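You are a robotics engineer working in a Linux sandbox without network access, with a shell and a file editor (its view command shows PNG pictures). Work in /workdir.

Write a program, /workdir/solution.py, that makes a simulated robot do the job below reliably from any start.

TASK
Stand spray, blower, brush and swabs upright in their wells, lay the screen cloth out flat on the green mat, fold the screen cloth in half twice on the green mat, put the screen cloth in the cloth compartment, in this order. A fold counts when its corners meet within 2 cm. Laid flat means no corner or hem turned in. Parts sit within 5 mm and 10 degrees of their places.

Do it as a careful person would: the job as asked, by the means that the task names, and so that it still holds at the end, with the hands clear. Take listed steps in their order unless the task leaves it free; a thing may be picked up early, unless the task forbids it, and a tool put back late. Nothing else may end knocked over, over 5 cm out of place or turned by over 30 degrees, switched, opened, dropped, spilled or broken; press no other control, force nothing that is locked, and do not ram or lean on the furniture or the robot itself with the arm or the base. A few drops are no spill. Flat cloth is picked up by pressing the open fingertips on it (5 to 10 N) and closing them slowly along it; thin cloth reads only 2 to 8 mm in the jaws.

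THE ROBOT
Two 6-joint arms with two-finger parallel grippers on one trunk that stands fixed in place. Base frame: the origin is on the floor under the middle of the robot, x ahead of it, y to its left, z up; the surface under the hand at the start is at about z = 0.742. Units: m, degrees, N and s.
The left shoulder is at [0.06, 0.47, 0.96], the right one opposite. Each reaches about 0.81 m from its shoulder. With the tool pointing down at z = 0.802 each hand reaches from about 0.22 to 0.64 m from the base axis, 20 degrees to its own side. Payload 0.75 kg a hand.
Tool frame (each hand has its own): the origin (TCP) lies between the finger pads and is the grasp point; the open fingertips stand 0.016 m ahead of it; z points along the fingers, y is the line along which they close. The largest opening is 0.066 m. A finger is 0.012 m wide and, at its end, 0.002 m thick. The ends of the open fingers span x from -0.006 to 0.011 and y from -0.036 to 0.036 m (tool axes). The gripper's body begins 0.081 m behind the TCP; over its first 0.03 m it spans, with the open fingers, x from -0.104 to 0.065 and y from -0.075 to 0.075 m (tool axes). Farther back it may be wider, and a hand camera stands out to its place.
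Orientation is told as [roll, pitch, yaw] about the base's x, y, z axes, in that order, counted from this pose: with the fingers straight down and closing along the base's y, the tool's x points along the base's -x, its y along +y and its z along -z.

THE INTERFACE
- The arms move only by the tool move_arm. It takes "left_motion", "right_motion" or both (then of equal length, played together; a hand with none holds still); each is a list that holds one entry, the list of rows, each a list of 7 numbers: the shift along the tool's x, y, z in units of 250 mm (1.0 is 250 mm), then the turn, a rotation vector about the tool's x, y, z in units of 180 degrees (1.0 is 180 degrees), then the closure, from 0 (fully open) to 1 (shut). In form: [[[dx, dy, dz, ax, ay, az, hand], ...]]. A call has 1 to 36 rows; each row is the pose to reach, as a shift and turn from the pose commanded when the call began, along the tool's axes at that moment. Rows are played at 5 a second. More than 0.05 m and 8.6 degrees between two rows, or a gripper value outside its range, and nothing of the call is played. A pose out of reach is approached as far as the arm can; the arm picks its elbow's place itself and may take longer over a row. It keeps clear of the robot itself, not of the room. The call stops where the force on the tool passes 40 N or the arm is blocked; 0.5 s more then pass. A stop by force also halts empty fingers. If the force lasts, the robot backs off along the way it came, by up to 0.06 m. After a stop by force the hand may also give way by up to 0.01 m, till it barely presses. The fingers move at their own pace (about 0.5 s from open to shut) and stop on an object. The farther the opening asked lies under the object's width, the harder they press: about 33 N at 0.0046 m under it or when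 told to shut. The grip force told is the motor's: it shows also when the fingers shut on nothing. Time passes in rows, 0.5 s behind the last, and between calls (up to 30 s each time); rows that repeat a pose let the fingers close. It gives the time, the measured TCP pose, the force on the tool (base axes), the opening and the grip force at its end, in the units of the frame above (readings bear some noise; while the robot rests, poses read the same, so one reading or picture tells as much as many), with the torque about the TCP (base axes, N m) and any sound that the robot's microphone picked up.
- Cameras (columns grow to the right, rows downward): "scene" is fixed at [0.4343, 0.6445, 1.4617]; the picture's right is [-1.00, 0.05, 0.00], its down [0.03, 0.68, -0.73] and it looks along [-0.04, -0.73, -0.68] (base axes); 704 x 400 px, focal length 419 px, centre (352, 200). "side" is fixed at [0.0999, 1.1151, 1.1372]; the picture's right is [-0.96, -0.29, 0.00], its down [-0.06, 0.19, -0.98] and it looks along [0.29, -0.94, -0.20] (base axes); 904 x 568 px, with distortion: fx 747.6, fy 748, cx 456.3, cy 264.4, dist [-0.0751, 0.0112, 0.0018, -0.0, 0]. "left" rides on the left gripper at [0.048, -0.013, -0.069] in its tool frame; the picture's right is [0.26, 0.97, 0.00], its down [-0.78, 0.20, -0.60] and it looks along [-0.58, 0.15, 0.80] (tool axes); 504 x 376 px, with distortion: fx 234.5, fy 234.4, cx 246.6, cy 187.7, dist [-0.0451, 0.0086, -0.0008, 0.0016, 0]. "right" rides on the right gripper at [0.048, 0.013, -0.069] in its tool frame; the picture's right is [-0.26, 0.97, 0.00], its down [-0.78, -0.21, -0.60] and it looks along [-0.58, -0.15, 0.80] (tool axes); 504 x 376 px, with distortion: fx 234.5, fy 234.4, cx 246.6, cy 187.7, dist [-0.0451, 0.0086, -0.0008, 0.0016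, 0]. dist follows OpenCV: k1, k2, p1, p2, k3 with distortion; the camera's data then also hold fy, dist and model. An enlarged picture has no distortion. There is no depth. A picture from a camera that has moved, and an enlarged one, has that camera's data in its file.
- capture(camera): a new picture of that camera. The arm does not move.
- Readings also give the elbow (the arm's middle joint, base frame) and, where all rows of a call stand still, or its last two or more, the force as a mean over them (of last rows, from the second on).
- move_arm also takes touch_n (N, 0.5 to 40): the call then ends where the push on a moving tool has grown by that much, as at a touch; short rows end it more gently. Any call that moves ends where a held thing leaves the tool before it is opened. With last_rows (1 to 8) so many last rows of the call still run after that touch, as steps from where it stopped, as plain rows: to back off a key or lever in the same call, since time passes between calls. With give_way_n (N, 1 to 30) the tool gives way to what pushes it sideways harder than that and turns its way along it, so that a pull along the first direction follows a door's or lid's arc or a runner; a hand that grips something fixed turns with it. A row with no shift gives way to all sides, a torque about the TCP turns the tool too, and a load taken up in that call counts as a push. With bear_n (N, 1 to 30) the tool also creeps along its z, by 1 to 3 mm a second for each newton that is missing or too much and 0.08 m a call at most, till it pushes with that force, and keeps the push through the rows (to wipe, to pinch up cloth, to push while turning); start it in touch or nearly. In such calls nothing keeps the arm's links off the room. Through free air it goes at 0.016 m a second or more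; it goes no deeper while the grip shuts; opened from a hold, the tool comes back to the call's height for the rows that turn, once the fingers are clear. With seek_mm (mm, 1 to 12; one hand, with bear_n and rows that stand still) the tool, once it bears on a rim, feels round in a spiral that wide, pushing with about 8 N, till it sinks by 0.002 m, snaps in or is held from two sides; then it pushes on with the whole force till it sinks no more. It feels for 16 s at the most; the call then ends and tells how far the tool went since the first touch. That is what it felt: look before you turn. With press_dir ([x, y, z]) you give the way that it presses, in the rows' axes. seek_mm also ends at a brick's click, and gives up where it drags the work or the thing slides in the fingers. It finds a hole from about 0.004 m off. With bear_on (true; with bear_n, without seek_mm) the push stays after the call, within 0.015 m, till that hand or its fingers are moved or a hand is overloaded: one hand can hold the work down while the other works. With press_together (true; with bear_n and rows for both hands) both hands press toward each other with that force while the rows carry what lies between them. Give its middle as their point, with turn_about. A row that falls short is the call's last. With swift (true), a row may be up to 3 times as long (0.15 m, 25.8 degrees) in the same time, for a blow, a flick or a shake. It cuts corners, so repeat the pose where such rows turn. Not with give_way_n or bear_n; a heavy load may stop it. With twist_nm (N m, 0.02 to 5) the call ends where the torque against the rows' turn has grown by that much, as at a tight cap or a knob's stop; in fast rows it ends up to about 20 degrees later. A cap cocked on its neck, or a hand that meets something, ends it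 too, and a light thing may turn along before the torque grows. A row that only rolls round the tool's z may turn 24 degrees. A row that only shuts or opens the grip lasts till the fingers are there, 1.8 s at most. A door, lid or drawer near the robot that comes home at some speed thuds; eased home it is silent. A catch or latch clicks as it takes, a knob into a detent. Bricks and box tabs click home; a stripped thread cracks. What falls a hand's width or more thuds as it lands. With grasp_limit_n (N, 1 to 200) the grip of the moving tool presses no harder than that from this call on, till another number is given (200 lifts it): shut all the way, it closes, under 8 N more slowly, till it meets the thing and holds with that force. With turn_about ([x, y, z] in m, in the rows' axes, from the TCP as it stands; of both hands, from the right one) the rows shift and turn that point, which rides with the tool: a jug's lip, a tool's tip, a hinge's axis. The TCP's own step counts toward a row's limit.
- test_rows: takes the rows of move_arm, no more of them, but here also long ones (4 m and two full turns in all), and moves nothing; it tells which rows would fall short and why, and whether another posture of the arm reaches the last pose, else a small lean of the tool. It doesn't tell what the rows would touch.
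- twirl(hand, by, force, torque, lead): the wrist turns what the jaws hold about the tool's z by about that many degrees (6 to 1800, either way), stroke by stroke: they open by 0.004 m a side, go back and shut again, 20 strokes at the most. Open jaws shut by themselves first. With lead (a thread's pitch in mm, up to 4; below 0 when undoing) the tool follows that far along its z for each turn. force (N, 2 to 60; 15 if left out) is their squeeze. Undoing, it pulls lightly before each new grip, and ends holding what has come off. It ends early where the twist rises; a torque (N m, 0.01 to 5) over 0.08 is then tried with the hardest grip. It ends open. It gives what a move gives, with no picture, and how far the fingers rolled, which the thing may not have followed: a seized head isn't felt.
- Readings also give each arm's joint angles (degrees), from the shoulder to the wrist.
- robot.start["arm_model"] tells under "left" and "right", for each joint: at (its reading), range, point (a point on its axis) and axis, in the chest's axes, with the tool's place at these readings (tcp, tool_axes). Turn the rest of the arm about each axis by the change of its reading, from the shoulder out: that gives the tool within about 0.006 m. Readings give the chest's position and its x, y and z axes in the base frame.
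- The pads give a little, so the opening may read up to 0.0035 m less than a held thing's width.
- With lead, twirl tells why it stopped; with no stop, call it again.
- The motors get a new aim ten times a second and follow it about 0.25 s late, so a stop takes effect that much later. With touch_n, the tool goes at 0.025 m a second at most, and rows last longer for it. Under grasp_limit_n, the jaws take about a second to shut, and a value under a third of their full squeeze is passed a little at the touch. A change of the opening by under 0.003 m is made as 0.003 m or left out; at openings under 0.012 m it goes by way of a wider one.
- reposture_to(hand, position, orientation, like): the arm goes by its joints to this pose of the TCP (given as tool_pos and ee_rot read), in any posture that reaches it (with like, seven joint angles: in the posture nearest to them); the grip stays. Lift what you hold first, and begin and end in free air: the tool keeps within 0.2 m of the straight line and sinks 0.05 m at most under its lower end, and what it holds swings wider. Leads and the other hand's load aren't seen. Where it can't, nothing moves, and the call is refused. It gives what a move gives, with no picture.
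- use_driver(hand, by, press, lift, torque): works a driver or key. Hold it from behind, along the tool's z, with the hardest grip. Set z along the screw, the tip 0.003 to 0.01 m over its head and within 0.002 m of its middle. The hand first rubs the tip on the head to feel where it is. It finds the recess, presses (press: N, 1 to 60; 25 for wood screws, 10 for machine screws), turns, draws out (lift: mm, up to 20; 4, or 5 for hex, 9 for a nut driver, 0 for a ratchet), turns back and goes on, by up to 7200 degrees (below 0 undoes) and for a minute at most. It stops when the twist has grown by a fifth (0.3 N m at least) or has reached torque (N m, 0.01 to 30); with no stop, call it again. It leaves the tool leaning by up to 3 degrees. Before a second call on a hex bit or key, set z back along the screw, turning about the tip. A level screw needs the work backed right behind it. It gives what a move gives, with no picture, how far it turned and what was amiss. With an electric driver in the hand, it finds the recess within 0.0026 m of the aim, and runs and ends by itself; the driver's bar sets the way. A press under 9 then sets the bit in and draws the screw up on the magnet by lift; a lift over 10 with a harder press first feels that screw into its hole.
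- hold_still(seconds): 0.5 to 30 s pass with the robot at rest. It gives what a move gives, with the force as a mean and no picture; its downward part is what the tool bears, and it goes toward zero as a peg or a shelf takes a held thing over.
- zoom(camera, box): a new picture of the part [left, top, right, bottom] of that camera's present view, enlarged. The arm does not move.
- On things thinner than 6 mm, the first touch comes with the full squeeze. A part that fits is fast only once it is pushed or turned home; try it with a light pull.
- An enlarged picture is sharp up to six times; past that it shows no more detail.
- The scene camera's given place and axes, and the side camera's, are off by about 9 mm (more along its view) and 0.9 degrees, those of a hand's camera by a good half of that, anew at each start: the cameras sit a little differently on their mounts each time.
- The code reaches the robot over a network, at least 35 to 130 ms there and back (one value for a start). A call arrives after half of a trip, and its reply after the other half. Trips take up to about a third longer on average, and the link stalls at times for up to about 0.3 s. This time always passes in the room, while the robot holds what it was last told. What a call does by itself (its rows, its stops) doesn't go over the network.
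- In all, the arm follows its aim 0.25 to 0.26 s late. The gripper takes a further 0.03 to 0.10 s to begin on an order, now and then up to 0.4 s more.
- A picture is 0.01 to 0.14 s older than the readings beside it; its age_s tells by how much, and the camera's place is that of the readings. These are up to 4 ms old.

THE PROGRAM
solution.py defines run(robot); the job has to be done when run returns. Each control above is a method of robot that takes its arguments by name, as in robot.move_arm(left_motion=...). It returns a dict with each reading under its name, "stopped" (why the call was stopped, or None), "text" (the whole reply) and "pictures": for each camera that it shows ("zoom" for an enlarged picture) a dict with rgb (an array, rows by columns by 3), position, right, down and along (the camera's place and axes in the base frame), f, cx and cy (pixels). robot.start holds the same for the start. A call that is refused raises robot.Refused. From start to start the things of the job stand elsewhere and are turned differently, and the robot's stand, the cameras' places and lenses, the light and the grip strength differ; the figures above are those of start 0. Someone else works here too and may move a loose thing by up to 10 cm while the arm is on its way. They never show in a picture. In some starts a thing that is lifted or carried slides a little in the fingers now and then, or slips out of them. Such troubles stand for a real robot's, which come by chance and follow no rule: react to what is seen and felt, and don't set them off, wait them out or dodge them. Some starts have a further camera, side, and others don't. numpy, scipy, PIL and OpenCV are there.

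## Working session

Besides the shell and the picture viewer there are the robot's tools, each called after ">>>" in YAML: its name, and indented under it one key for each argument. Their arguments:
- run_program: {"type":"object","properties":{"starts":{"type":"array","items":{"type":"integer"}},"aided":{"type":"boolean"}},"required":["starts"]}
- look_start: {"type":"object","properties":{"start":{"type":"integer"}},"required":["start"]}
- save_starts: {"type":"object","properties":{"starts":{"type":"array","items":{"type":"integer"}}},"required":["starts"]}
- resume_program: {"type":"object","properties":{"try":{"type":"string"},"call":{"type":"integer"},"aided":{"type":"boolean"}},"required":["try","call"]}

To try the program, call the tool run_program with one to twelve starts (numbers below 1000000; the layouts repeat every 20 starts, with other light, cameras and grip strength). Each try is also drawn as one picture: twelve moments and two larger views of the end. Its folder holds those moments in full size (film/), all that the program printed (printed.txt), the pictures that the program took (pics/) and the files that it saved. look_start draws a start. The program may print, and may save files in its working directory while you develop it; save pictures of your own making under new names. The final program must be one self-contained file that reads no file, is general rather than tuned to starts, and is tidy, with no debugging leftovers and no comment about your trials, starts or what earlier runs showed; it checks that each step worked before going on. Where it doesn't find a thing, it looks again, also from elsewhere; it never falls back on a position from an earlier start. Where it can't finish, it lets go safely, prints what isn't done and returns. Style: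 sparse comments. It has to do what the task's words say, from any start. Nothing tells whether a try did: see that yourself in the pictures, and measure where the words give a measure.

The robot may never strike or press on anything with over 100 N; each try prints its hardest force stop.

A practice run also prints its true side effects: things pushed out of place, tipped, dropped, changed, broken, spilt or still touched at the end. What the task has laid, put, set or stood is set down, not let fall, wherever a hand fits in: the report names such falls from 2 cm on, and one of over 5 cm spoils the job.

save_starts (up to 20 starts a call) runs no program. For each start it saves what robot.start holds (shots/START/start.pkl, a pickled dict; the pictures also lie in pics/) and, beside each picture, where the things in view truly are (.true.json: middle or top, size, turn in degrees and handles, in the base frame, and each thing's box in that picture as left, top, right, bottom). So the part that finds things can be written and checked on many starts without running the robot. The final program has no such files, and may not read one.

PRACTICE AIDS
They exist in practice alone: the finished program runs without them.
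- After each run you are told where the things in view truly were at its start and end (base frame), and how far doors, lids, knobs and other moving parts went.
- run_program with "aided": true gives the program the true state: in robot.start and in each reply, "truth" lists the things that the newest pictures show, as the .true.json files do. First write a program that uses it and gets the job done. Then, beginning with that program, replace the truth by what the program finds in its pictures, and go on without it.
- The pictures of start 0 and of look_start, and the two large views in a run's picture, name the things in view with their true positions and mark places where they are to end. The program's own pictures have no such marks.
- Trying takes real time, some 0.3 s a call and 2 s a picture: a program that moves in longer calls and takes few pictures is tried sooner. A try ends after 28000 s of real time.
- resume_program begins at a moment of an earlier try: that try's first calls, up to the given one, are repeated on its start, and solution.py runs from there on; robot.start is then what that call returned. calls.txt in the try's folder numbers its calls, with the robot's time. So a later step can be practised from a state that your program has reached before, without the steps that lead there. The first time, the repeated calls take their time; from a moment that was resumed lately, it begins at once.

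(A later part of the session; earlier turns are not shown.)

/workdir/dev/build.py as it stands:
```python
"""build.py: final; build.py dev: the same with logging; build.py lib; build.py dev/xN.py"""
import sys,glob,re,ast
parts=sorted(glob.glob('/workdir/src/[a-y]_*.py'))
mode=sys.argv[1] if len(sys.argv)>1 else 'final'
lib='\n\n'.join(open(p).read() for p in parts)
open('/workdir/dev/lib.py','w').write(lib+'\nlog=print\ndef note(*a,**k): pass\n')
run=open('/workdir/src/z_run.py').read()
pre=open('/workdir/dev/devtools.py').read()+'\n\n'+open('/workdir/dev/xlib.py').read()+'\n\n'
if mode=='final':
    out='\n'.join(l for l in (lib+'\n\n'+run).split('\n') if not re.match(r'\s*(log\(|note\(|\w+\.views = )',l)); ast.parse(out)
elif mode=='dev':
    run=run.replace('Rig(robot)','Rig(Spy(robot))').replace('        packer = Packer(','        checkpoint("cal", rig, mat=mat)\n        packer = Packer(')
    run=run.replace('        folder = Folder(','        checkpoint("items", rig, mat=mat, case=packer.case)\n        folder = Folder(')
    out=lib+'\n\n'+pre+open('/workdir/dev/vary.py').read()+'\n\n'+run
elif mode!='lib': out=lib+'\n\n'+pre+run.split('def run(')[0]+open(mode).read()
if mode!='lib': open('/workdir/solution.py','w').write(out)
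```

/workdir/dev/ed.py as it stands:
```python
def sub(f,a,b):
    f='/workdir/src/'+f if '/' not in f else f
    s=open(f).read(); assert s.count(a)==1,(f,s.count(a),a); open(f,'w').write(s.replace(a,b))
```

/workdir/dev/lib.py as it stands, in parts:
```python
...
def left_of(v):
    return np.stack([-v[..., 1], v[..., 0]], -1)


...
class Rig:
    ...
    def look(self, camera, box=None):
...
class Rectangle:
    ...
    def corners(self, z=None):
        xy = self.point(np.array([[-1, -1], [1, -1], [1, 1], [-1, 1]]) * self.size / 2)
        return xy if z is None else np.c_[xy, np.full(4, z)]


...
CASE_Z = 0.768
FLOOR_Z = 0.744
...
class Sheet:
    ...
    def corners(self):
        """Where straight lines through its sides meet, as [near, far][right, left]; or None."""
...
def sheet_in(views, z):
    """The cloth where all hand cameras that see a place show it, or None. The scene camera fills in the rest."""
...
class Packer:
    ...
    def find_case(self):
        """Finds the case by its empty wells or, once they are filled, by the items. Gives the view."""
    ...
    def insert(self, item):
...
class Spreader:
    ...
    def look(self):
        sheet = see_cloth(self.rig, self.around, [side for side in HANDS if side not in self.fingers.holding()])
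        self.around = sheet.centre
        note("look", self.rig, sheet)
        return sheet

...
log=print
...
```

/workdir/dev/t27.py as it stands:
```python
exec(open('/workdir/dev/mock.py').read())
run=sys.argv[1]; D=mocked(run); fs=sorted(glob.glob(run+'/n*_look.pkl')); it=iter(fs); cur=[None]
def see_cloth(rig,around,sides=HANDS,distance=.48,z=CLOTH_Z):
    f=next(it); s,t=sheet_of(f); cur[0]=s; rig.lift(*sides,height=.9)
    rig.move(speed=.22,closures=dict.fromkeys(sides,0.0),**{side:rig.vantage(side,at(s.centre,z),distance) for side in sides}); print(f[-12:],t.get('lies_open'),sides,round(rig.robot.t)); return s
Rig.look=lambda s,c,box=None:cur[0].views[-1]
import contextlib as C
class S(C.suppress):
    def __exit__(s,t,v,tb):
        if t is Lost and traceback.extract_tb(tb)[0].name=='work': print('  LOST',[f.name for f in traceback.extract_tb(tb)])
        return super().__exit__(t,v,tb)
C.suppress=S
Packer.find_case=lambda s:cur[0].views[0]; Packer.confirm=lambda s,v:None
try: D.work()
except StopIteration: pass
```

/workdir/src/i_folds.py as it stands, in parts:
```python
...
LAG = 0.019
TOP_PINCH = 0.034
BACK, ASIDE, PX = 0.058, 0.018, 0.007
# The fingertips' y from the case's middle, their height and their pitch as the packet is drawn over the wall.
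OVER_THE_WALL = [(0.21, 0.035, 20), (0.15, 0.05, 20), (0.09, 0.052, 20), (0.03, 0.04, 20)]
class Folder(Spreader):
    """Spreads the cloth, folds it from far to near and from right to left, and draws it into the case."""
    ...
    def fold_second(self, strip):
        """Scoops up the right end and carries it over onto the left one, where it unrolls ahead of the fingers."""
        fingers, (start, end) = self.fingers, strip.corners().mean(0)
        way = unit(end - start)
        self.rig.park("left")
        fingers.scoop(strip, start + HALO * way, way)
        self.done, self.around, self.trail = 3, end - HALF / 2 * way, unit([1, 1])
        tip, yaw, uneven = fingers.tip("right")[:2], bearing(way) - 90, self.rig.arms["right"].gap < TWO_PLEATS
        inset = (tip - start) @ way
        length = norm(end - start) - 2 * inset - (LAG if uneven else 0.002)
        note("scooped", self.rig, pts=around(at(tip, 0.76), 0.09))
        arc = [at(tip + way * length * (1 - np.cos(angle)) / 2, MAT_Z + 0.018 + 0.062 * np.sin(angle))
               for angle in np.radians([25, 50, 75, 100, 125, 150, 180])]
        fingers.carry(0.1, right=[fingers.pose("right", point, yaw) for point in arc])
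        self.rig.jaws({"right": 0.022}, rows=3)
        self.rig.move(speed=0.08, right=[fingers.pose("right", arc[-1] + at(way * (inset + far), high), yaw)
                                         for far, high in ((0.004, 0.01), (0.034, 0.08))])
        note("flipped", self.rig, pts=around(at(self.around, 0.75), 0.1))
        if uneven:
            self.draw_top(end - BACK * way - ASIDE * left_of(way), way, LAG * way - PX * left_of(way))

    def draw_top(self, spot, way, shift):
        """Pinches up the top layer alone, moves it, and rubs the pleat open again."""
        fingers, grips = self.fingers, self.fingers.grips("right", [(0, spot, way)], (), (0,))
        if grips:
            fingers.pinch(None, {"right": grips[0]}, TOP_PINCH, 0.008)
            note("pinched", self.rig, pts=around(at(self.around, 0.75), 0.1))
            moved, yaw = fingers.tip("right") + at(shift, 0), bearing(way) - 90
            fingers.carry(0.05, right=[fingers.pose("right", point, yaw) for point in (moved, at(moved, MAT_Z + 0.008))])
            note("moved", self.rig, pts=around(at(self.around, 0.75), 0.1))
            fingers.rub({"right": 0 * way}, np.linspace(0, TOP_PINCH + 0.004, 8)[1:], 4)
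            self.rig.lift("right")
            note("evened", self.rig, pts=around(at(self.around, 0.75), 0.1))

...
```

```bash
cd /workdir; python3 - <<'EOF'
import sys; sys.path.insert(0,'dev')
from ed import sub
f='src/i_folds.py'
sub(f,'''TOP_PINCH = 0.034
BACK, ASIDE, PX = 0.058, 0.018, 0.007
''','''TOP_PINCH = 0.037
''')
sub(f,'self.draw_top(end - BACK * way - ASIDE * left_of(way), way, LAG * way - PX * left_of(way))','self.draw_top(end, way, 0.021 * way - 0.007 * left_of(way))')
sub(f,'''    def draw_top(self, spot, way, shift):
        """Pinches up the top layer alone, moves it, and rubs the pleat open again."""
        fingers, grips = self.fingers, self.fingers.grips("right", [(0, spot, way)], (), (0,))
''','''    def draw_top(self, end, way, shift):
        """Pinches up the top layer alone near the packet's open end, moves it, and rubs the pleat open again."""
        fingers = self.fingers
        grips = fingers.grips("right", [(0, end - 0.062 * way - 0.024 * left_of(way), way)], (), (0,))
''')
EOF
cat > dev/vary.py <<'EOF'
ROUNDS=16
_stow=Folder.stow
def _stow2(self, packet):
    ok=_stow(self, packet)
    if ok:
        try:
            case=self.packer.case; way=case.axes[1]; F=self.fingers; ob=F.obstacles; F.obstacles=ob[ob[:,2]>CASE_Z+.01]
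            view=self.packer.find_case(); p=sheet_in([view, self.rig.look("scene")], FLOOR_Z+.007)
            self.around=p.centre; log('EXTRA'); self.draw_top(p.corners().mean(0)[1], way, .01*way)
        except Exception: log(traceback.format_exc())
    return ok
Folder.stow=_stow2
EOF
python3 dev/build.py dev; python3 dev/t27.py runs/082_start84 2>&1 | tail -5
```

```text
n50_look.pkl 0.27 ['left', 'right'] 260
misfit 0.147 0.147 [0.011 0.009] 0.0
  settled [('right', array([-0. , -0.1, -0. ]), array([-0., -0.,  0.,  0.,  0.,  0.]), True)]
scooped 0.003 0.026090800575618776
off [0.007 0.438] -0.09277458587310491 (np.float64(0.006332368140761574), np.float64(0.008868393172083886))
```

>>> run_program:
  starts: [108,109,110,111,112,113,114,115,116,117,118,119]
  aided: true

```text
start 108: the program ran to its end; ended at 991 s after 519 calls; force stops 0; side effects: none; picture: runs/120_start108/film.png
truly, at the start (base frame, m): spray bottle middle [0.529, 0.25, 0.799], turned 21.0 degrees; air blower middle [0.437, 0.358, 0.802], turned 87.0 degrees; dust brush middle [0.542, 0.117, 0.795], turned -76.0 degrees; swab tube middle [0.477, 0.109, 0.784], turned -175.0 degrees; screen cloth middle [0.305, 0.168, 0.761], its own corners [[0.322, 0.279, 0.745], [0.31, 0.159, 0.741], [0.4, 0.09, 0.741], [0.287, 0.235, 0.78]], 20% lying open; green mat top [0.46, -0.12, 0.742], turned 90.0 degrees; cloth compartment top [0.386, -0.455, 0.744], turned -90.0 degrees; network lead middle [0.376, 0.45, 0.743]
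truly, at the end (base frame, m): spray bottle middle [0.523, -0.379, 0.803], turned -11.0 degrees; air blower middle [0.522, -0.438, 0.806], turned 44.0 degrees; dust brush middle [0.521, -0.49, 0.799], turned 4.0 degrees; swab tube middle [0.522, -0.533, 0.788], turned 170.0 degrees; screen cloth middle [0.388, -0.443, 0.749], its own corners [[0.463, -0.374, 0.754], [0.444, -0.369, 0.748], [0.447, -0.366, 0.751], [0.46, -0.38, 0.748]], 26% lying open; green mat top [0.46, -0.12, 0.742], turned 90.0 degrees; cloth compartment top [0.386, -0.455, 0.744], turned -90.0 degrees; network lead middle [0.376, 0.45, 0.743]; kit case middle [0.42, -0.455, 0.754], turned -90.0 degrees; network plug middle [0.512, 0.421, 0.747], turned -90.0 degrees

start 109: the program ran to its end; ended at 1431 s after 710 calls; force stops 0; side effects: none; picture: runs/120_start109/film.png
truly, at the start (base frame, m): spray bottle middle [0.465, 0.302, 0.799], turned 101.0 degrees; air blower middle [0.516, 0.177, 0.802], turned 6.0 degrees; dust brush middle [0.505, 0.112, 0.795], turned -82.0 degrees; swab tube middle [0.601, 0.192, 0.784], turned 33.0 degrees; screen cloth middle [0.349, 0.184, 0.759], its own corners [[0.36, 0.303, 0.744], [0.319, 0.194, 0.741], [0.433, 0.111, 0.759], [0.303, 0.237, 0.743]], 23% lying open; green mat top [0.46, -0.12, 0.742], turned 90.0 degrees; cloth compartment top [0.386, -0.455, 0.744], turned -90.0 degrees; network plug middle [0.512, 0.421, 0.747], turned -90.0 degrees; network lead middle [0.376, 0.45, 0.743]; network plug middle [0.512, 0.479, 0.747], turned -90.0 degrees; kit case middle [0.42, -0.455, 0.754], turned -90.0 degrees; sound plug middle [0.513, 0.546, 0.745], turned -90.0 degrees; sound lead middle [0.376, 0.575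, 0.743]
truly, at the end (base frame, m): spray bottle middle [0.522, -0.38, 0.803], turned 63.0 degrees; air blower middle [0.521, -0.438, 0.806], turned -8.0 degrees; dust brush middle [0.522, -0.49, 0.799], turned -99.0 degrees; swab tube middle [0.522, -0.534, 0.788], turned 6.0 degrees; screen cloth middle [0.488, 0.017, 0.745], its own corners [[0.33, 0.141, 0.744], [0.601, 0.138, 0.741], [0.535, -0.108, 0.745], [0.395, -0.125, 0.743]], 78% lying open; green mat top [0.46, -0.12, 0.742], turned 90.0 degrees; cloth compartment top [0.386, -0.455, 0.744], turned -90.0 degrees; network lead middle [0.376, 0.45, 0.743]; kit case middle [0.42, -0.455, 0.754], turned -90.0 degrees; network plug middle [0.512, 0.479, 0.747], turned -90.0 degrees; network plug middle [0.512, 0.421, 0.747], turned -90.0 degrees

start 110: the program ran to its end; ended at 713 s after 381 calls; force stops 0; side effects: none; picture: runs/120_start110/film.png
truly, at the start (base frame, m): spray bottle middle [0.547, 0.281, 0.799], turned 58.0 degrees; air blower middle [0.525, 0.164, 0.802], turned -85.0 degrees; dust brush middle [0.634, 0.127, 0.795], turned -87.0 degrees; swab tube middle [0.465, 0.199, 0.784], turned -129.0 degrees; screen cloth middle [0.342, 0.166, 0.759], its own corners [[0.321, 0.27, 0.741], [0.347, 0.176, 0.741], [0.432, 0.053, 0.743], [0.285, 0.206, 0.771]], 20% lying open; green mat top [0.46, -0.12, 0.742], turned 90.0 degrees; cloth compartment top [0.386, -0.455, 0.744], turned -90.0 degrees; sound lead middle [0.376, 0.575, 0.743]; video plug middle [0.511, 0.671, 0.746], turned -90.0 degrees; sound plug middle [0.513, 0.604, 0.745], turned -90.0 degrees; sound plug middle [0.513, 0.546, 0.745], turned -90.0 degrees; network lead middle [0.376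, 0.45, 0.743]; network plug middle [0.512, 0.479, 0.747], turned -90.0 degrees; kit case middle [0.42, -0.455, 0.754], turned -90.0 degrees; network plug middle [0.512, 0.421, 0.747], turned -90.0 degrees
truly, at the end (base frame, m): spray bottle middle [0.522, -0.379, 0.803], turned 25.0 degrees; air blower middle [0.52, -0.436, 0.806], turned -115.0 degrees; dust brush middle [0.521, -0.488, 0.799], turned -117.0 degrees; swab tube middle [0.521, -0.531, 0.788], turned -119.0 degrees; screen cloth middle [0.382, -0.446, 0.749], its own corners [[0.458, -0.39, 0.753], [0.446, -0.375, 0.745], [0.451, -0.373, 0.747], [0.454, -0.373, 0.752]], 27% lying open; green mat top [0.46, -0.12, 0.742], turned 90.0 degrees; cloth compartment top [0.386, -0.455, 0.744], turned -90.0 degrees; sound lead middle [0.376, 0.575, 0.743]; network lead middle [0.376, 0.45, 0.743]; kit case middle [0.42, -0.455, 0.754], turned -90.0 degrees; sound plug middle [0.513, 0.546, 0.745], turned -90.0 degrees; network plug middle [0.512, 0.479, 0.747], turned -90.0 degrees; sound plug middle [0.513, 0.604, 0.745], turned -90.0 degrees; network plug middle [0.512, 0.421, 0.747], turned -90.0 degrees; video plug middle [0.511, 0.671, 0.746], turned -90.0 degrees

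start 111: the program ran to its end; ended at 711 s after 398 calls; force stops 0; side effects: none; picture: runs/120_start111/film.png
truly, at the start (base frame, m): spray bottle middle [0.43, 0.215, 0.799], turned -67.0 degrees; air blower middle [0.679, 0.13, 0.802], turned -82.0 degrees; dust brush middle [0.469, 0.129, 0.795], turned -127.0 degrees; swab tube middle [0.676, 0.291, 0.784], turned 151.0 degrees; screen cloth middle [0.357, 0.145, 0.756], its own corners [[0.335, 0.261, 0.741], [0.371, 0.168, 0.741], [0.459, 0.06, 0.743], [0.278, 0.149, 0.741]], 27% lying open; green mat top [0.46, -0.12, 0.742], turned 90.0 degrees; cloth compartment top [0.386, -0.455, 0.744], turned -90.0 degrees; kit case middle [0.42, -0.455, 0.754], turned -90.0 degrees; network lead middle [0.376, 0.45, 0.743]; network plug middle [0.512, 0.421, 0.747], turned -90.0 degrees
truly, at the end (base frame, m): spray bottle middle [0.522, -0.381, 0.803], turned -117.0 degrees; air blower middle [0.521, -0.437, 0.806], turned -83.0 degrees; dust brush middle [0.52, -0.49, 0.799], turned -77.0 degrees; swab tube middle [0.522, -0.533, 0.788], turned 106.0 degrees; screen cloth middle [0.386, -0.44, 0.749], its own corners [[0.461, -0.373, 0.756], [0.445, -0.366, 0.745], [0.447, -0.364, 0.749], [0.458, -0.376, 0.751]], 27% lying open; green mat top [0.46, -0.12, 0.742], turned 90.0 degrees; cloth compartment top [0.386, -0.455, 0.744], turned -90.0 degrees; sound lead middle [0.376, 0.575, 0.743]; network lead middle [0.376, 0.45, 0.743]; kit case middle [0.42, -0.455, 0.754], turned -90.0 degrees; sound plug middle [0.513, 0.546, 0.745], turned -90.0 degrees; network plug middle [0.512, 0.479, 0.747], turned -90.0 degrees; sound plug middle [0.513, 0.604, 0.745], turned -90.0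 degrees; network plug middle [0.512, 0.421, 0.747], turned -90.0 degrees

start 112: the program ran to its end; ended at 873 s after 481 calls; force stops 2, the hardest at 40 N; side effects: none; picture: runs/120_start112/film.png
truly, at the start (base frame, m): spray bottle middle [0.671, 0.18, 0.799], turned -5.0 degrees; air blower middle [0.531, 0.235, 0.802], turned -98.0 degrees; dust brush middle [0.54, 0.17, 0.795], turned -102.0 degrees; swab tube middle [0.41, 0.357, 0.784], turned 119.0 degrees; screen cloth middle [0.33, 0.152, 0.759], its own corners [[0.305, 0.256, 0.741], [0.335, 0.163, 0.741], [0.421, 0.034, 0.743], [0.272, 0.184, 0.772]], 20% lying open; green mat top [0.46, -0.12, 0.742], turned 90.0 degrees; cloth compartment top [0.386, -0.455, 0.744], turned -90.0 degrees; sound lead middle [0.376, 0.575, 0.743]; video plug middle [0.511, 0.671, 0.746], turned -90.0 degrees; kit case middle [0.42, -0.455, 0.754], turned -90.0 degrees; sound plug middle [0.513, 0.604, 0.745], turned -90.0 degrees; sound plug middle [0.513, 0.546, 0.745], turned -90.0 degrees; network lead middle [0.376, 0.45, 0.743]; network plug middle [0.512, 0.479, 0.747], turned -90.0 degrees
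truly, at the end (base frame, m): spray bottle middle [0.523, -0.379, 0.803], turned -47.0 degrees; air blower middle [0.523, -0.437, 0.806], turned -117.0 degrees; dust brush middle [0.52, -0.49, 0.799], turned -126.0 degrees; swab tube middle [0.52, -0.533, 0.788], turned 78.0 degrees; screen cloth middle [0.384, -0.444, 0.749], its own corners [[0.455, -0.373, 0.745], [0.445, -0.387, 0.746], [0.455, -0.384, 0.752], [0.447, -0.386, 0.756]], 26% lying open; green mat top [0.46, -0.12, 0.742], turned 90.0 degrees; cloth compartment top [0.386, -0.455, 0.744], turned -90.0 degrees; sound lead middle [0.376, 0.575, 0.743]; network lead middle [0.376, 0.45, 0.743]; kit case middle [0.42, -0.455, 0.754], turned -90.0 degrees; sound plug middle [0.513, 0.546, 0.745], turned -90.0 degrees; network plug middle [0.512, 0.479, 0.747], turned -90.0 degrees; sound plug middle [0.513, 0.604, 0.745], turned -90.0 degrees; network plug middle [0.512, 0.421, 0.747], turned -90.0 degrees; video plug middle [0.511, 0.671, 0.746], turned -90.0 degrees

start 113: the program ran to its end; ended at 929 s after 522 calls; force stops 0; side effects: none; picture: runs/120_start113/film.png
truly, at the start (base frame, m): spray bottle middle [0.575, 0.367, 0.799], turned -174.0 degrees; air blower middle [0.569, 0.264, 0.802], turned -134.0 degrees; dust brush middle [0.537, 0.126, 0.795], turned -93.0 degrees; swab tube middle [0.357, 0.33, 0.784], turned -75.0 degrees; screen cloth middle [0.361, 0.106, 0.761], its own corners [[0.341, 0.214, 0.741], [0.358, 0.12, 0.741], [0.45, -0.003, 0.743], [0.335, 0.171, 0.793]], 21% lying open; green mat top [0.46, -0.12, 0.742], turned 90.0 degrees; cloth compartment top [0.386, -0.455, 0.744], turned -90.0 degrees; network lead middle [0.376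, 0.45, 0.743]
truly, at the end (base frame, m): spray bottle middle [0.523, -0.38, 0.803], turned 137.0 degrees; air blower middle [0.523, -0.436, 0.806], turned -143.0 degrees; dust brush middle [0.522, -0.49, 0.799], turned -97.0 degrees; swab tube middle [0.523, -0.533, 0.788], turned -30.0 degrees; screen cloth middle [0.383, -0.445, 0.748], its own corners [[0.445, -0.369, 0.756], [0.439, -0.394, 0.753], [0.446, -0.369, 0.745], [0.446, -0.374, 0.746]], 26% lying open; green mat top [0.46, -0.12, 0.742], turned 90.0 degrees; cloth compartment top [0.386, -0.455, 0.744], turned -90.0 degrees; sound lead middle [0.376, 0.575, 0.743]; network lead middle [0.376, 0.45, 0.743]; kit case middle [0.42, -0.455, 0.754], turned -90.0 degrees; sound plug middle [0.513, 0.546, 0.745], turned -90.0 degrees; network plug middle [0.512, 0.479, 0.747], turned -90.0 degrees; sound plug middle [0.513, 0.604, 0.745], turned -90.0 degrees; network plug middle [0.512, 0.421, 0.747], turned -90.0 degrees; video plug middle [0.511, 0.671, 0.746], turned -90.0 degrees

start 114: the program ran to its end; ended at 1525 s after 773 calls; force stops 0; side effects: none; picture: runs/120_start114/film.png
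truly, at the start (base frame, m): spray bottle middle [0.664, 0.144, 0.799], turned 74.0 degrees; air blower middle [0.469, 0.325, 0.802], turned -145.0 degrees; dust brush middle [0.489, 0.15, 0.795], turned -56.0 degrees; swab tube middle [0.438, 0.175, 0.784], turned -56.0 degrees; screen cloth middle [0.331, 0.176, 0.759], its own corners [[0.341, 0.301, 0.744], [0.317, 0.18, 0.741], [0.399, 0.112, 0.748], [0.268, 0.196, 0.741]], 23% lying open; green mat top [0.46, -0.12, 0.742], turned 90.0 degrees; cloth compartment top [0.386, -0.455, 0.744], turned -90.0 degrees; kit case middle [0.42, -0.455, 0.754], turned -90.0 degrees; network lead middle [0.376, 0.45, 0.743]; network plug middle [0.512, 0.421, 0.747], turned -90.0 degrees
truly, at the end (base frame, m): spray bottle middle [0.522, -0.379, 0.803], turned 46.0 degrees; air blower middle [0.523, -0.437, 0.806], turned 174.0 degrees; dust brush middle [0.522, -0.488, 0.799], turned -80.0 degrees; swab tube middle [0.522, -0.533, 0.788], turned -58.0 degrees; screen cloth middle [0.484, 0.026, 0.745], its own corners [[0.402, 0.211, 0.746], [0.325, -0.057, 0.743], [0.585, -0.155, 0.745], [0.621, 0.134, 0.741]], 90% lying open; green mat top [0.46, -0.12, 0.742], turned 90.0 degrees; cloth compartment top [0.386, -0.455, 0.744], turned -90.0 degrees; network lead middle [0.376, 0.45, 0.743]; kit case middle [0.42, -0.455, 0.754], turned -90.0 degrees; network plug middle [0.512, 0.421, 0.747], turned -90.0 degrees

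start 115: the program ran to its end; ended at 963 s after 519 calls; force stops 0; side effects: none; picture: runs/120_start115/film.png
truly, at the start (base frame, m): spray bottle middle [0.433, 0.233, 0.799], turned 138.0 degrees; air blower middle [0.629, 0.347, 0.802], turned 127.0 degrees; dust brush middle [0.517, 0.131, 0.795], turned -98.0 degrees; swab tube middle [0.541, 0.343, 0.784], turned 27.0 degrees; screen cloth middle [0.365, 0.125, 0.759], its own corners [[0.348, 0.235, 0.742], [0.363, 0.142, 0.741], [0.458, 0.031, 0.743], [0.301, 0.158, 0.77]], 20% lying open; green mat top [0.46, -0.12, 0.742], turned 90.0 degrees; cloth compartment top [0.386, -0.455, 0.744], turned -90.0 degrees; sound lead middle [0.376, 0.575, 0.743]; video plug middle [0.511, 0.671, 0.746], turned -90.0 degrees; sound plug middle [0.513, 0.604, 0.745], turned -90.0 degrees; sound plug middle [0.513, 0.546, 0.745], turned -90.0 degrees; network lead middle [0.376, 0.45, 0.743]; network plug middle [0.512, 0.479, 0.747], turned -90.0 degrees
truly, at the end (base frame, m): spray bottle middle [0.521, -0.38, 0.803], turned 139.0 degrees; air blower middle [0.522, -0.438, 0.806], turned -117.0 degrees; dust brush middle [0.52, -0.489, 0.799], turned -121.0 degrees; swab tube middle [0.52, -0.534, 0.788], turned -20.0 degrees; screen cloth middle [0.387, -0.443, 0.749], its own corners [[0.45, -0.364, 0.748], [0.446, -0.368, 0.747], [0.448, -0.366, 0.745], [0.454, -0.381, 0.764]], 26% lying open; green mat top [0.46, -0.12, 0.742], turned 90.0 degrees; cloth compartment top [0.386, -0.455, 0.744], turned -90.0 degrees; sound lead middle [0.376, 0.575, 0.743]; network lead middle [0.376, 0.45, 0.743]; kit case middle [0.42, -0.455, 0.754], turned -90.0 degrees; sound plug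 middle [0.513, 0.546, 0.745], turned -90.0 degrees; network plug middle [0.512, 0.479, 0.747], turned -90.0 degrees; sound plug middle [0.513, 0.604, 0.745], turned -90.0 degrees; network plug middle [0.512, 0.421, 0.747], turned -90.0 degrees; video plug middle [0.511, 0.671, 0.746], turned -90.0 degrees

start 116: the program ran to its end; ended at 1101 s after 618 calls; force stops 0; side effects: none; picture: runs/120_start116/film.png
truly, at the start (base frame, m): spray bottle middle [0.736, 0.25, 0.799], turned -87.0 degrees; air blower middle [0.589, 0.172, 0.802], turned 60.0 degrees; dust brush middle [0.507, 0.137, 0.795], turned -65.0 degrees; swab tube middle [0.471, 0.218, 0.784], turned 90.0 degrees; screen cloth middle [0.407, 0.225, 0.757], its own corners [[0.377, 0.34, 0.741], [0.376, 0.222, 0.741], [0.498, 0.144, 0.764], [0.323, 0.224, 0.741]], 26% lying open; green mat top [0.46, -0.12, 0.742], turned 90.0 degrees; cloth compartment top [0.386, -0.455, 0.744], turned -90.0 degrees; sound lead middle [0.376, 0.575, 0.743]; video plug middle [0.51, 0.671, 0.746], turned -90.0 degrees; sound plug middle [0.513, 0.604, 0.745], turned -90.0 degrees; sound plug middle [0.513, 0.546, 0.745], turned -90.0 degrees; network lead middle [0.376, 0.45, 0.743]; network plug middle [0.512, 0.479, 0.747], turned -90.0 degrees; network plug middle [0.512, 0.421, 0.747], turned -90.0 degrees
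truly, at the end (base frame, m): spray bottle middle [0.523, -0.379, 0.803], turned -99.0 degrees; air blower middle [0.523, -0.437, 0.806], turned 97.0 degrees; dust brush middle [0.522, -0.49, 0.799], turned -118.0 degrees; swab tube middle [0.522, -0.532, 0.788], turned 3.0 degrees; screen cloth middle [0.387, -0.442, 0.748], its own corners [[0.448, -0.367, 0.746], [0.451, -0.367, 0.747], [0.459, -0.37, 0.75], [0.458, -0.383, 0.749]], 26% lying open; green mat top [0.46, -0.12, 0.742], turned 90.0 degrees; cloth compartment top [0.386, -0.455, 0.744], turned -90.0 degrees; sound lead middle [0.376, 0.575, 0.743]; network lead middle [0.376, 0.45, 0.743]; kit case middle [0.42, -0.455, 0.754], turned -90.0 degrees; sound plug middle [0.513, 0.546, 0.745], turned -90.0 degrees; network plug middle [0.512, 0.479, 0.747], turned -90.0 degrees; sound plug middle [0.513, 0.604, 0.745], turned -90.0 degrees; network plug middle [0.512, 0.421, 0.747], turned -90.0 degrees; video plug middle [0.51, 0.671, 0.746], turned -90.0 degrees

start 117: the program ran to its end; ended at 1051 s after 554 calls; force stops 0; side effects: none; picture: runs/120_start117/film.png
truly, at the start (base frame, m): spray bottle middle [0.646, 0.205, 0.799], turned -66.0 degrees; air blower middle [0.552, 0.247, 0.802], turned -117.0 degrees; dust brush middle [0.5, 0.131, 0.795], turned -88.0 degrees; swab tube middle [0.588, 0.377, 0.784], turned 38.0 degrees; screen cloth middle [0.372, 0.136, 0.764], its own corners [[0.331, 0.237, 0.741], [0.36, 0.126, 0.741], [0.465, 0.096, 0.748], [0.306, 0.131, 0.741]], 18% lying open; green mat top [0.46, -0.12, 0.742], turned 90.0 degrees; cloth compartment top [0.386, -0.455, 0.744], turned -90.0 degrees; sound lead middle [0.376, 0.575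, 0.743]; video plug middle [0.51, 0.671, 0.746], turned -90.0 degrees; sound plug middle [0.513, 0.604, 0.745], turned -90.0 degrees; sound plug middle [0.513, 0.546, 0.745], turned -90.0 degrees; network lead middle [0.376, 0.45, 0.743]; network plug middle [0.512, 0.479, 0.747], turned -90.0 degrees
truly, at the end (base frame, m): spray bottle middle [0.522, -0.378, 0.803], turned 177.0 degrees; air blower middle [0.522, -0.435, 0.806], turned -167.0 degrees; dust brush middle [0.521, -0.489, 0.799], turned -106.0 degrees; swab tube middle [0.522, -0.532, 0.788], turned -65.0 degrees; screen cloth middle [0.389, -0.451, 0.749], its own corners [[0.458, -0.383, 0.761], [0.447, -0.374, 0.746], [0.448, -0.377, 0.748], [0.459, -0.383, 0.75]], 26% lying open; green mat top [0.46, -0.12, 0.742], turned 90.0 degrees; cloth compartment top [0.386, -0.455, 0.744], turned -90.0 degrees; sound lead middle [0.376, 0.575, 0.743]; network lead middle [0.376, 0.45, 0.743]; kit case middle [0.42, -0.455, 0.754], turned -90.0 degrees; sound plug middle [0.513, 0.546, 0.745], turned -90.0 degrees; network plug middle [0.512, 0.479, 0.747], turned -90.0 degrees; sound plug middle [0.513, 0.604, 0.745], turned -90.0 degrees; network plug middle [0.512, 0.421, 0.747], turned -90.0 degrees; video plug middle [0.51, 0.671, 0.746], turned -90.0 degrees

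start 118: the program ran to its end; ended at 1224 s after 632 calls; force stops 9, the hardest at 41 N; side effects: none; picture: runs/120_start118/film.png
truly, at the start (base frame, m): spray bottle middle [0.699, 0.271, 0.799], turned -153.0 degrees; air blower middle [0.529, 0.188, 0.802], turned -11.0 degrees; dust brush middle [0.552, 0.114, 0.795], turned -79.0 degrees; swab tube middle [0.496, 0.313, 0.784], turned 0.0 degrees; screen cloth middle [0.332, 0.182, 0.76], its own corners [[0.331, 0.285, 0.741], [0.341, 0.195, 0.741], [0.42, 0.075, 0.743], [0.243, 0.207, 0.751]], 21% lying open; green mat top [0.46, -0.12, 0.742], turned 90.0 degrees; cloth compartment top [0.386, -0.455, 0.744], turned -90.0 degrees; sound lead middle [0.376, 0.575, 0.743]; video plug middle [0.51, 0.671, 0.746], turned -90.0 degrees; sound plug middle [0.513, 0.604, 0.745], turned -90.0 degrees; sound plug middle [0.513, 0.546, 0.745], turned -90.0 degrees; network lead middle [0.376, 0.45, 0.743]; network plug middle [0.512, 0.479, 0.747], turned -90.0 degrees; network plug middle [0.512, 0.421, 0.747], turned -90.0 degrees
truly, at the end (base frame, m): spray bottle middle [0.523, -0.38, 0.803], turned 148.0 degrees; air blower middle [0.521, -0.437, 0.806], turned -36.0 degrees; dust brush middle [0.52, -0.49, 0.799], turned 15.0 degrees; swab tube middle [0.521, -0.534, 0.788], turned -36.0 degrees; screen cloth middle [0.41, -0.133, 0.757], its own corners [[0.447, -0.069, 0.743], [0.424, -0.249, 0.743], [0.448, -0.161, 0.751], [0.451, 0.02, 0.745]], 32% lying open; green mat top [0.46, -0.12, 0.742], turned 90.0 degrees; cloth compartment top [0.386, -0.455, 0.744], turned -90.0 degrees; sound lead middle [0.376, 0.575, 0.743]; network lead middle [0.376, 0.45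, 0.743]; kit case middle [0.42, -0.455, 0.754], turned -90.0 degrees; sound plug middle [0.513, 0.546, 0.745], turned -90.0 degrees; network plug middle [0.512, 0.479, 0.747], turned -90.0 degrees; sound plug middle [0.513, 0.604, 0.745], turned -90.0 degrees; network plug middle [0.512, 0.421, 0.747], turned -90.0 degrees

start 119: the program ran to its end; ended at 1105 s after 337 calls; force stops 0; side effects: none; picture: runs/120_start119/film.png
truly, at the start (base frame, m): spray bottle middle [0.516, 0.181, 0.799], turned 151.0 degrees; air blower middle [0.65, 0.25, 0.802], turned -174.0 degrees; dust brush middle [0.444, 0.136, 0.795], turned -90.0 degrees; swab tube middle [0.66, 0.358, 0.784], turned 71.0 degrees; screen cloth middle [0.344, 0.152, 0.761], its own corners [[0.354, 0.266, 0.745], [0.329, 0.149, 0.741], [0.426, 0.042, 0.746], [0.322, 0.211, 0.768]], 19% lying open; green mat top [0.46, -0.12, 0.742], turned 90.0 degrees; cloth compartment top [0.386, -0.455, 0.744], turned -90.0 degrees; sound lead middle [0.376, 0.575, 0.743]; video plug middle [0.511, 0.671, 0.746], turned -90.0 degrees; sound plug middle [0.513, 0.604, 0.745], turned -90.0 degrees; sound plug middle [0.513, 0.546, 0.745], turned -90.0 degrees; network lead middle [0.376, 0.45, 0.743]; network plug middle [0.512, 0.479, 0.747], turned -90.0 degrees
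truly, at the end (base frame, m): spray bottle middle [0.516, 0.181, 0.799], turned 151.0 degrees; air blower middle [0.65, 0.25, 0.802], turned -174.0 degrees; dust brush middle [0.444, 0.136, 0.795], turned -90.0 degrees; swab tube middle [0.66, 0.358, 0.784], turned 71.0 degrees; screen cloth middle [0.344, 0.152, 0.761], its own corners [[0.354, 0.266, 0.745], [0.329, 0.149, 0.741], [0.426, 0.042, 0.746], [0.322, 0.211, 0.768]], 19% lying open; green mat top [0.46, -0.12, 0.742], turned 90.0 degrees; cloth compartment top [0.386, -0.455, 0.744], turned -90.0 degrees; sound lead middle [0.376, 0.575, 0.743]; network lead middle [0.376, 0.45, 0.743]; kit case middle [0.42, -0.455, 0.754], turned -90.0 degrees; sound plug middle [0.513, 0.546, 0.745], turned -90.0 degrees; network plug middle [0.512, 0.479, 0.747], turned -90.0 degrees; sound plug middle [0.513, 0.604, 0.745], turned -90.0 degrees; network plug middle [0.512, 0.421, 0.747], turned -90.0 degrees; video plug middle [0.511, 0.671, 0.746], turned -90.0 degrees
```

```bash
cd /workdir; python3 dev/sm.py runs/120_* | cut -c1-260
```

```text
tart108 .2 D p2 .31 D p3.2 .35 D p2 .38 W361 p2 .5 p2/2 .7 p2/2 .78 p2/2 .78 p2/2 
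   n50 c412 .98 F[2,1,2,-4]z[5,1,3,1] m4,6 p2/2 
   n52 c440 .51 STRIP 6,14 S4.0@26 p1 
   n58 c474 .26 PK21 [[6,1,19],[-9,2,3],[-4,3,6],[6,-5,8]] S10.3@23 
   n65 c493 .26 PK20 [[7,-5,19],[-9,4,8],[-6,7,11],[8,-7,8]] p2 The kit is packed.
tart109 .23 D p2 .33 D p3.1 .43 D p2 .37 D p3.3 .42 D p3 .4 D p2 .35 D p2 .37 D p2 .33 W366 p3.3 .37 .37 D p2 .42 D p2 .51 D p2 .4 W329 p2 .44 p2/2 .61 p3/2 .66 D p3 .4 W305 .42 D p2 .38 D p2 .5 W356 p2 .56 .56 p2/2 Stopped: the cloth cou
tart110 .2 D p5.8 .33 D p0 p7.1 .53 W350 p2 .59 p2/2 
   n43 c312 .99 F[-1,0,1,0]z[1,4,3,1] m9,5 p2/2 
   n45 c338 .51 STRIP 6,7 S6.1@25 
   n48 c358 .27 PK19 [[-1,3,11],[-6,-7,1],[-1,-4,2],[6,7,6]] S10.0@21 
   n55 c377 .27 PK20 [[6,-12,11],[-6,3,3],[-1,5,5],[2,5,10]] The kit is packed.
tart111 .27 D p3 .4 W378 p2 .6 p2/2 
   n42 c291 .98 F[0,2,-1,-2]z[3,2,2,1] m10,5 p2/2 
   n44 c318 .51 STRIP 5,7 S4.0@26 p2 
   n50 c355 .25 PK16 [[5,7,10],[-7,-1,1],[-3,1,3],[3,-6,6]] S10.0@23 
   n57 c377 .27 PK18 [[5,-4,14],[-6,5,3],[-4,7,7],[6,-7,9]] p2 The kit is packed.
tart112 .2 D p2 .41 D LOST:pinch>approach .41 D p2 .42 W356 p2 .65 p2/2 
   n47 c332 .91 F[1,-64,-32,-5]z[1,1,5,7] 
   n48 c347 .98 F[-3,-28,-28,-4]z[1,1,4,7] m7,20 p2/2 
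   n50 c377 .99 F[0,-3,-16,-3]z[1,1,4,7] m5,15 FORCE FORCE 
   n51 c393 .99 F[-1,-15,-14,-2]z[1,1,4,7] m9,11 p2/2 
   n53 c419 .52 STRIP 5,14 S2.8@25 p2 
   n59 c454 .25 PK19 [[1,4,1],[-6,-11,2],[7,1,10],[-2,5,13]] S10.9@22 
   n66 c477 .26 PK18 [[5,10,3],[-6,-4,4],[5,-1,10],[-4,-3,14]] The kit is packed.
tart113 .21 D p3.1 .3 D p0 p0 p2 .49 D p2 .44 W359 p2 .59 p2/2 
   n47 c362 .88 F[-16,-59,-28,-17]z[1,11,9,11] p2/2 .77 p2/2 
   n51 c420 1.0 F[-14,-12,1,-3]z[14,1,1,1] m9,7 p2/2 
   n53 c448 .51 STRIP 7,9 S2.4@25 p2 
   n59 c482 .26 PK27 [[3,7,11],[-13,-11,12],[5,6,1],[4,-2,2]] S6.8@23 
   n66 c501 .26 PK26 [[1,6,12],[-6,-16,13],[3,7,3],[2,2,4]] p2 The kit is packed.
tart114 .23 D p2 .35 D p7.2 .41 W318 p2 .31 .31 D p2 .47 W347 p10.6 .64 p2/2 .76 p2/2 .84 p2/2 .85 D p2 .38 D p2 .42 D p3.1 .3 D p2 .34 W351 p2 .29 .29 D p9.8 .32 D p3 .36 D p2 .35 W359 p2 .38 .38 D p2 .51 W346 p2 .54 p2/2 .84 p3/0 p2 .71 p2/2 .84 p3/2 Stopped
tart115 .2 D p8.6 .33 D p1 .45 W348 p2 .57 p2/2 .83 
   n53 c378 .98 F[1,-14,1,3]z[1,7,1,1] m19,5 p2/2 
   n55 c412 .99 F[0,-4,0,2]z[1,8,2,1] m11,4 p3/2 
   n57 c441 .52 STRIP 6,11 S2.6@25 p2 
   n63 c477 .26 PK15 [[3,7,4],[0,-2,3],[0,3,1],[-2,-7,8]] S9.9@23 
   n70 c497 .26 PK21 [[1,6,7],[-2,3,5],[0,5,3],[1,-15,11]] p2 The kit is packed.
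tart116 .26 D p2 .32 D p2 .44 W358 p2 .44 p2/2 .63 p2/2 .85 p2/2 .78 p2/2 
   n50 c426 .96 F[-11,-1,-3,-4]z[1,1,2,1] m20,10 
   n51 c444 .98 F[-2,1,-12,1]z[1,1,2,1] m15,6 p2/2 
   n53 c475 .96 F[2,-26,-1,0]z[1,1,1,1] 
   n54 c493 .98 F[2,-3,-11,0]z[1,1,2,1] m19,5 p2/2 
   n56 c527 .99 F[0,0,-3,0]z[1,1,1,1] m8,4 p2/2 
   n58 c554 .52 STRIP 4,5 S2.5@22 p2 
   n64 c593 .27 PK10 [[-5,1,2],[-1,-1,2],[5,-2,5],[-1,3,5]] S7.0@22 
   n71 c614 .26 PK19 [[-6,5,4],[-3,5,5],[5,2,8],[4,-11,7]] The kit is packed.
tart117 .18 D p4.0 .33 D p2 .42 W346 p2 .54 p2/2 
   n43 c309 1.0 F[4,1,3,3]z[4,1,1,1] m2,6 p2/2 
   n45 c334 .52 STRIP 2,6 S7.7@24 .34 D p2 .42 W339 p2 .63 p2/2 .84 p2/2 
   n55 c454 1.0 F[1,2,3,-5]z[5,1,1,8] m5,4 p2/2 
   n57 c479 .52 STRIP 5,9 S3.2@24 p2 
   n63 c513 .26 PK15 [[-8,1,10],[-2,3,2],[2,-3,3],[7,-1,5]] S10.1@22 
   n70 c532 .26 PK15 [[-2,-6,14],[-3,7,5],[-2,4,6],[8,-4,7]] p2 The kit is packed.
tart118 .21 D p2 .36 D p2 .41 W358 p2 .62 p2/2 
   n43 c308 .92 F[-3,-1,-48,-1]z[1,11,8,1] p2/2 
   n45 c334 .87 F[-112,-11,-9,-4]z[1,11,1,15] p2/2 .85 p2/2 
   n49 c392 .98 F[0,-2,-6,-3]z[1,13,6,1] m5,7 p2/2 
   n51 c417 .5 STRIP 7,11 S3.2@25 FORCE LOST:fold_second>carry .45 D p2 FORCE LOST:draw_out>carry .37 D p0 p3 FORCE LOST:draw_out>carry .38 D p2 FORCE LOST:draw_out>carry .33 D p2 FORCE LOST:draw_out>carry .26 D p2 FORCE LOST:draw_out>carry .27 D p5.2 LOST:dra
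tart119 LOST:bring>take LOST:bring>take LOST:bring>take LOST:bring>take LOST:bring>take LOST:bring>take LOST:bring>take LOST:bring>take LOST:bring>take LOST:bring>take LOST:bring>take LOST:bring>take Stopped: the spray cou
```

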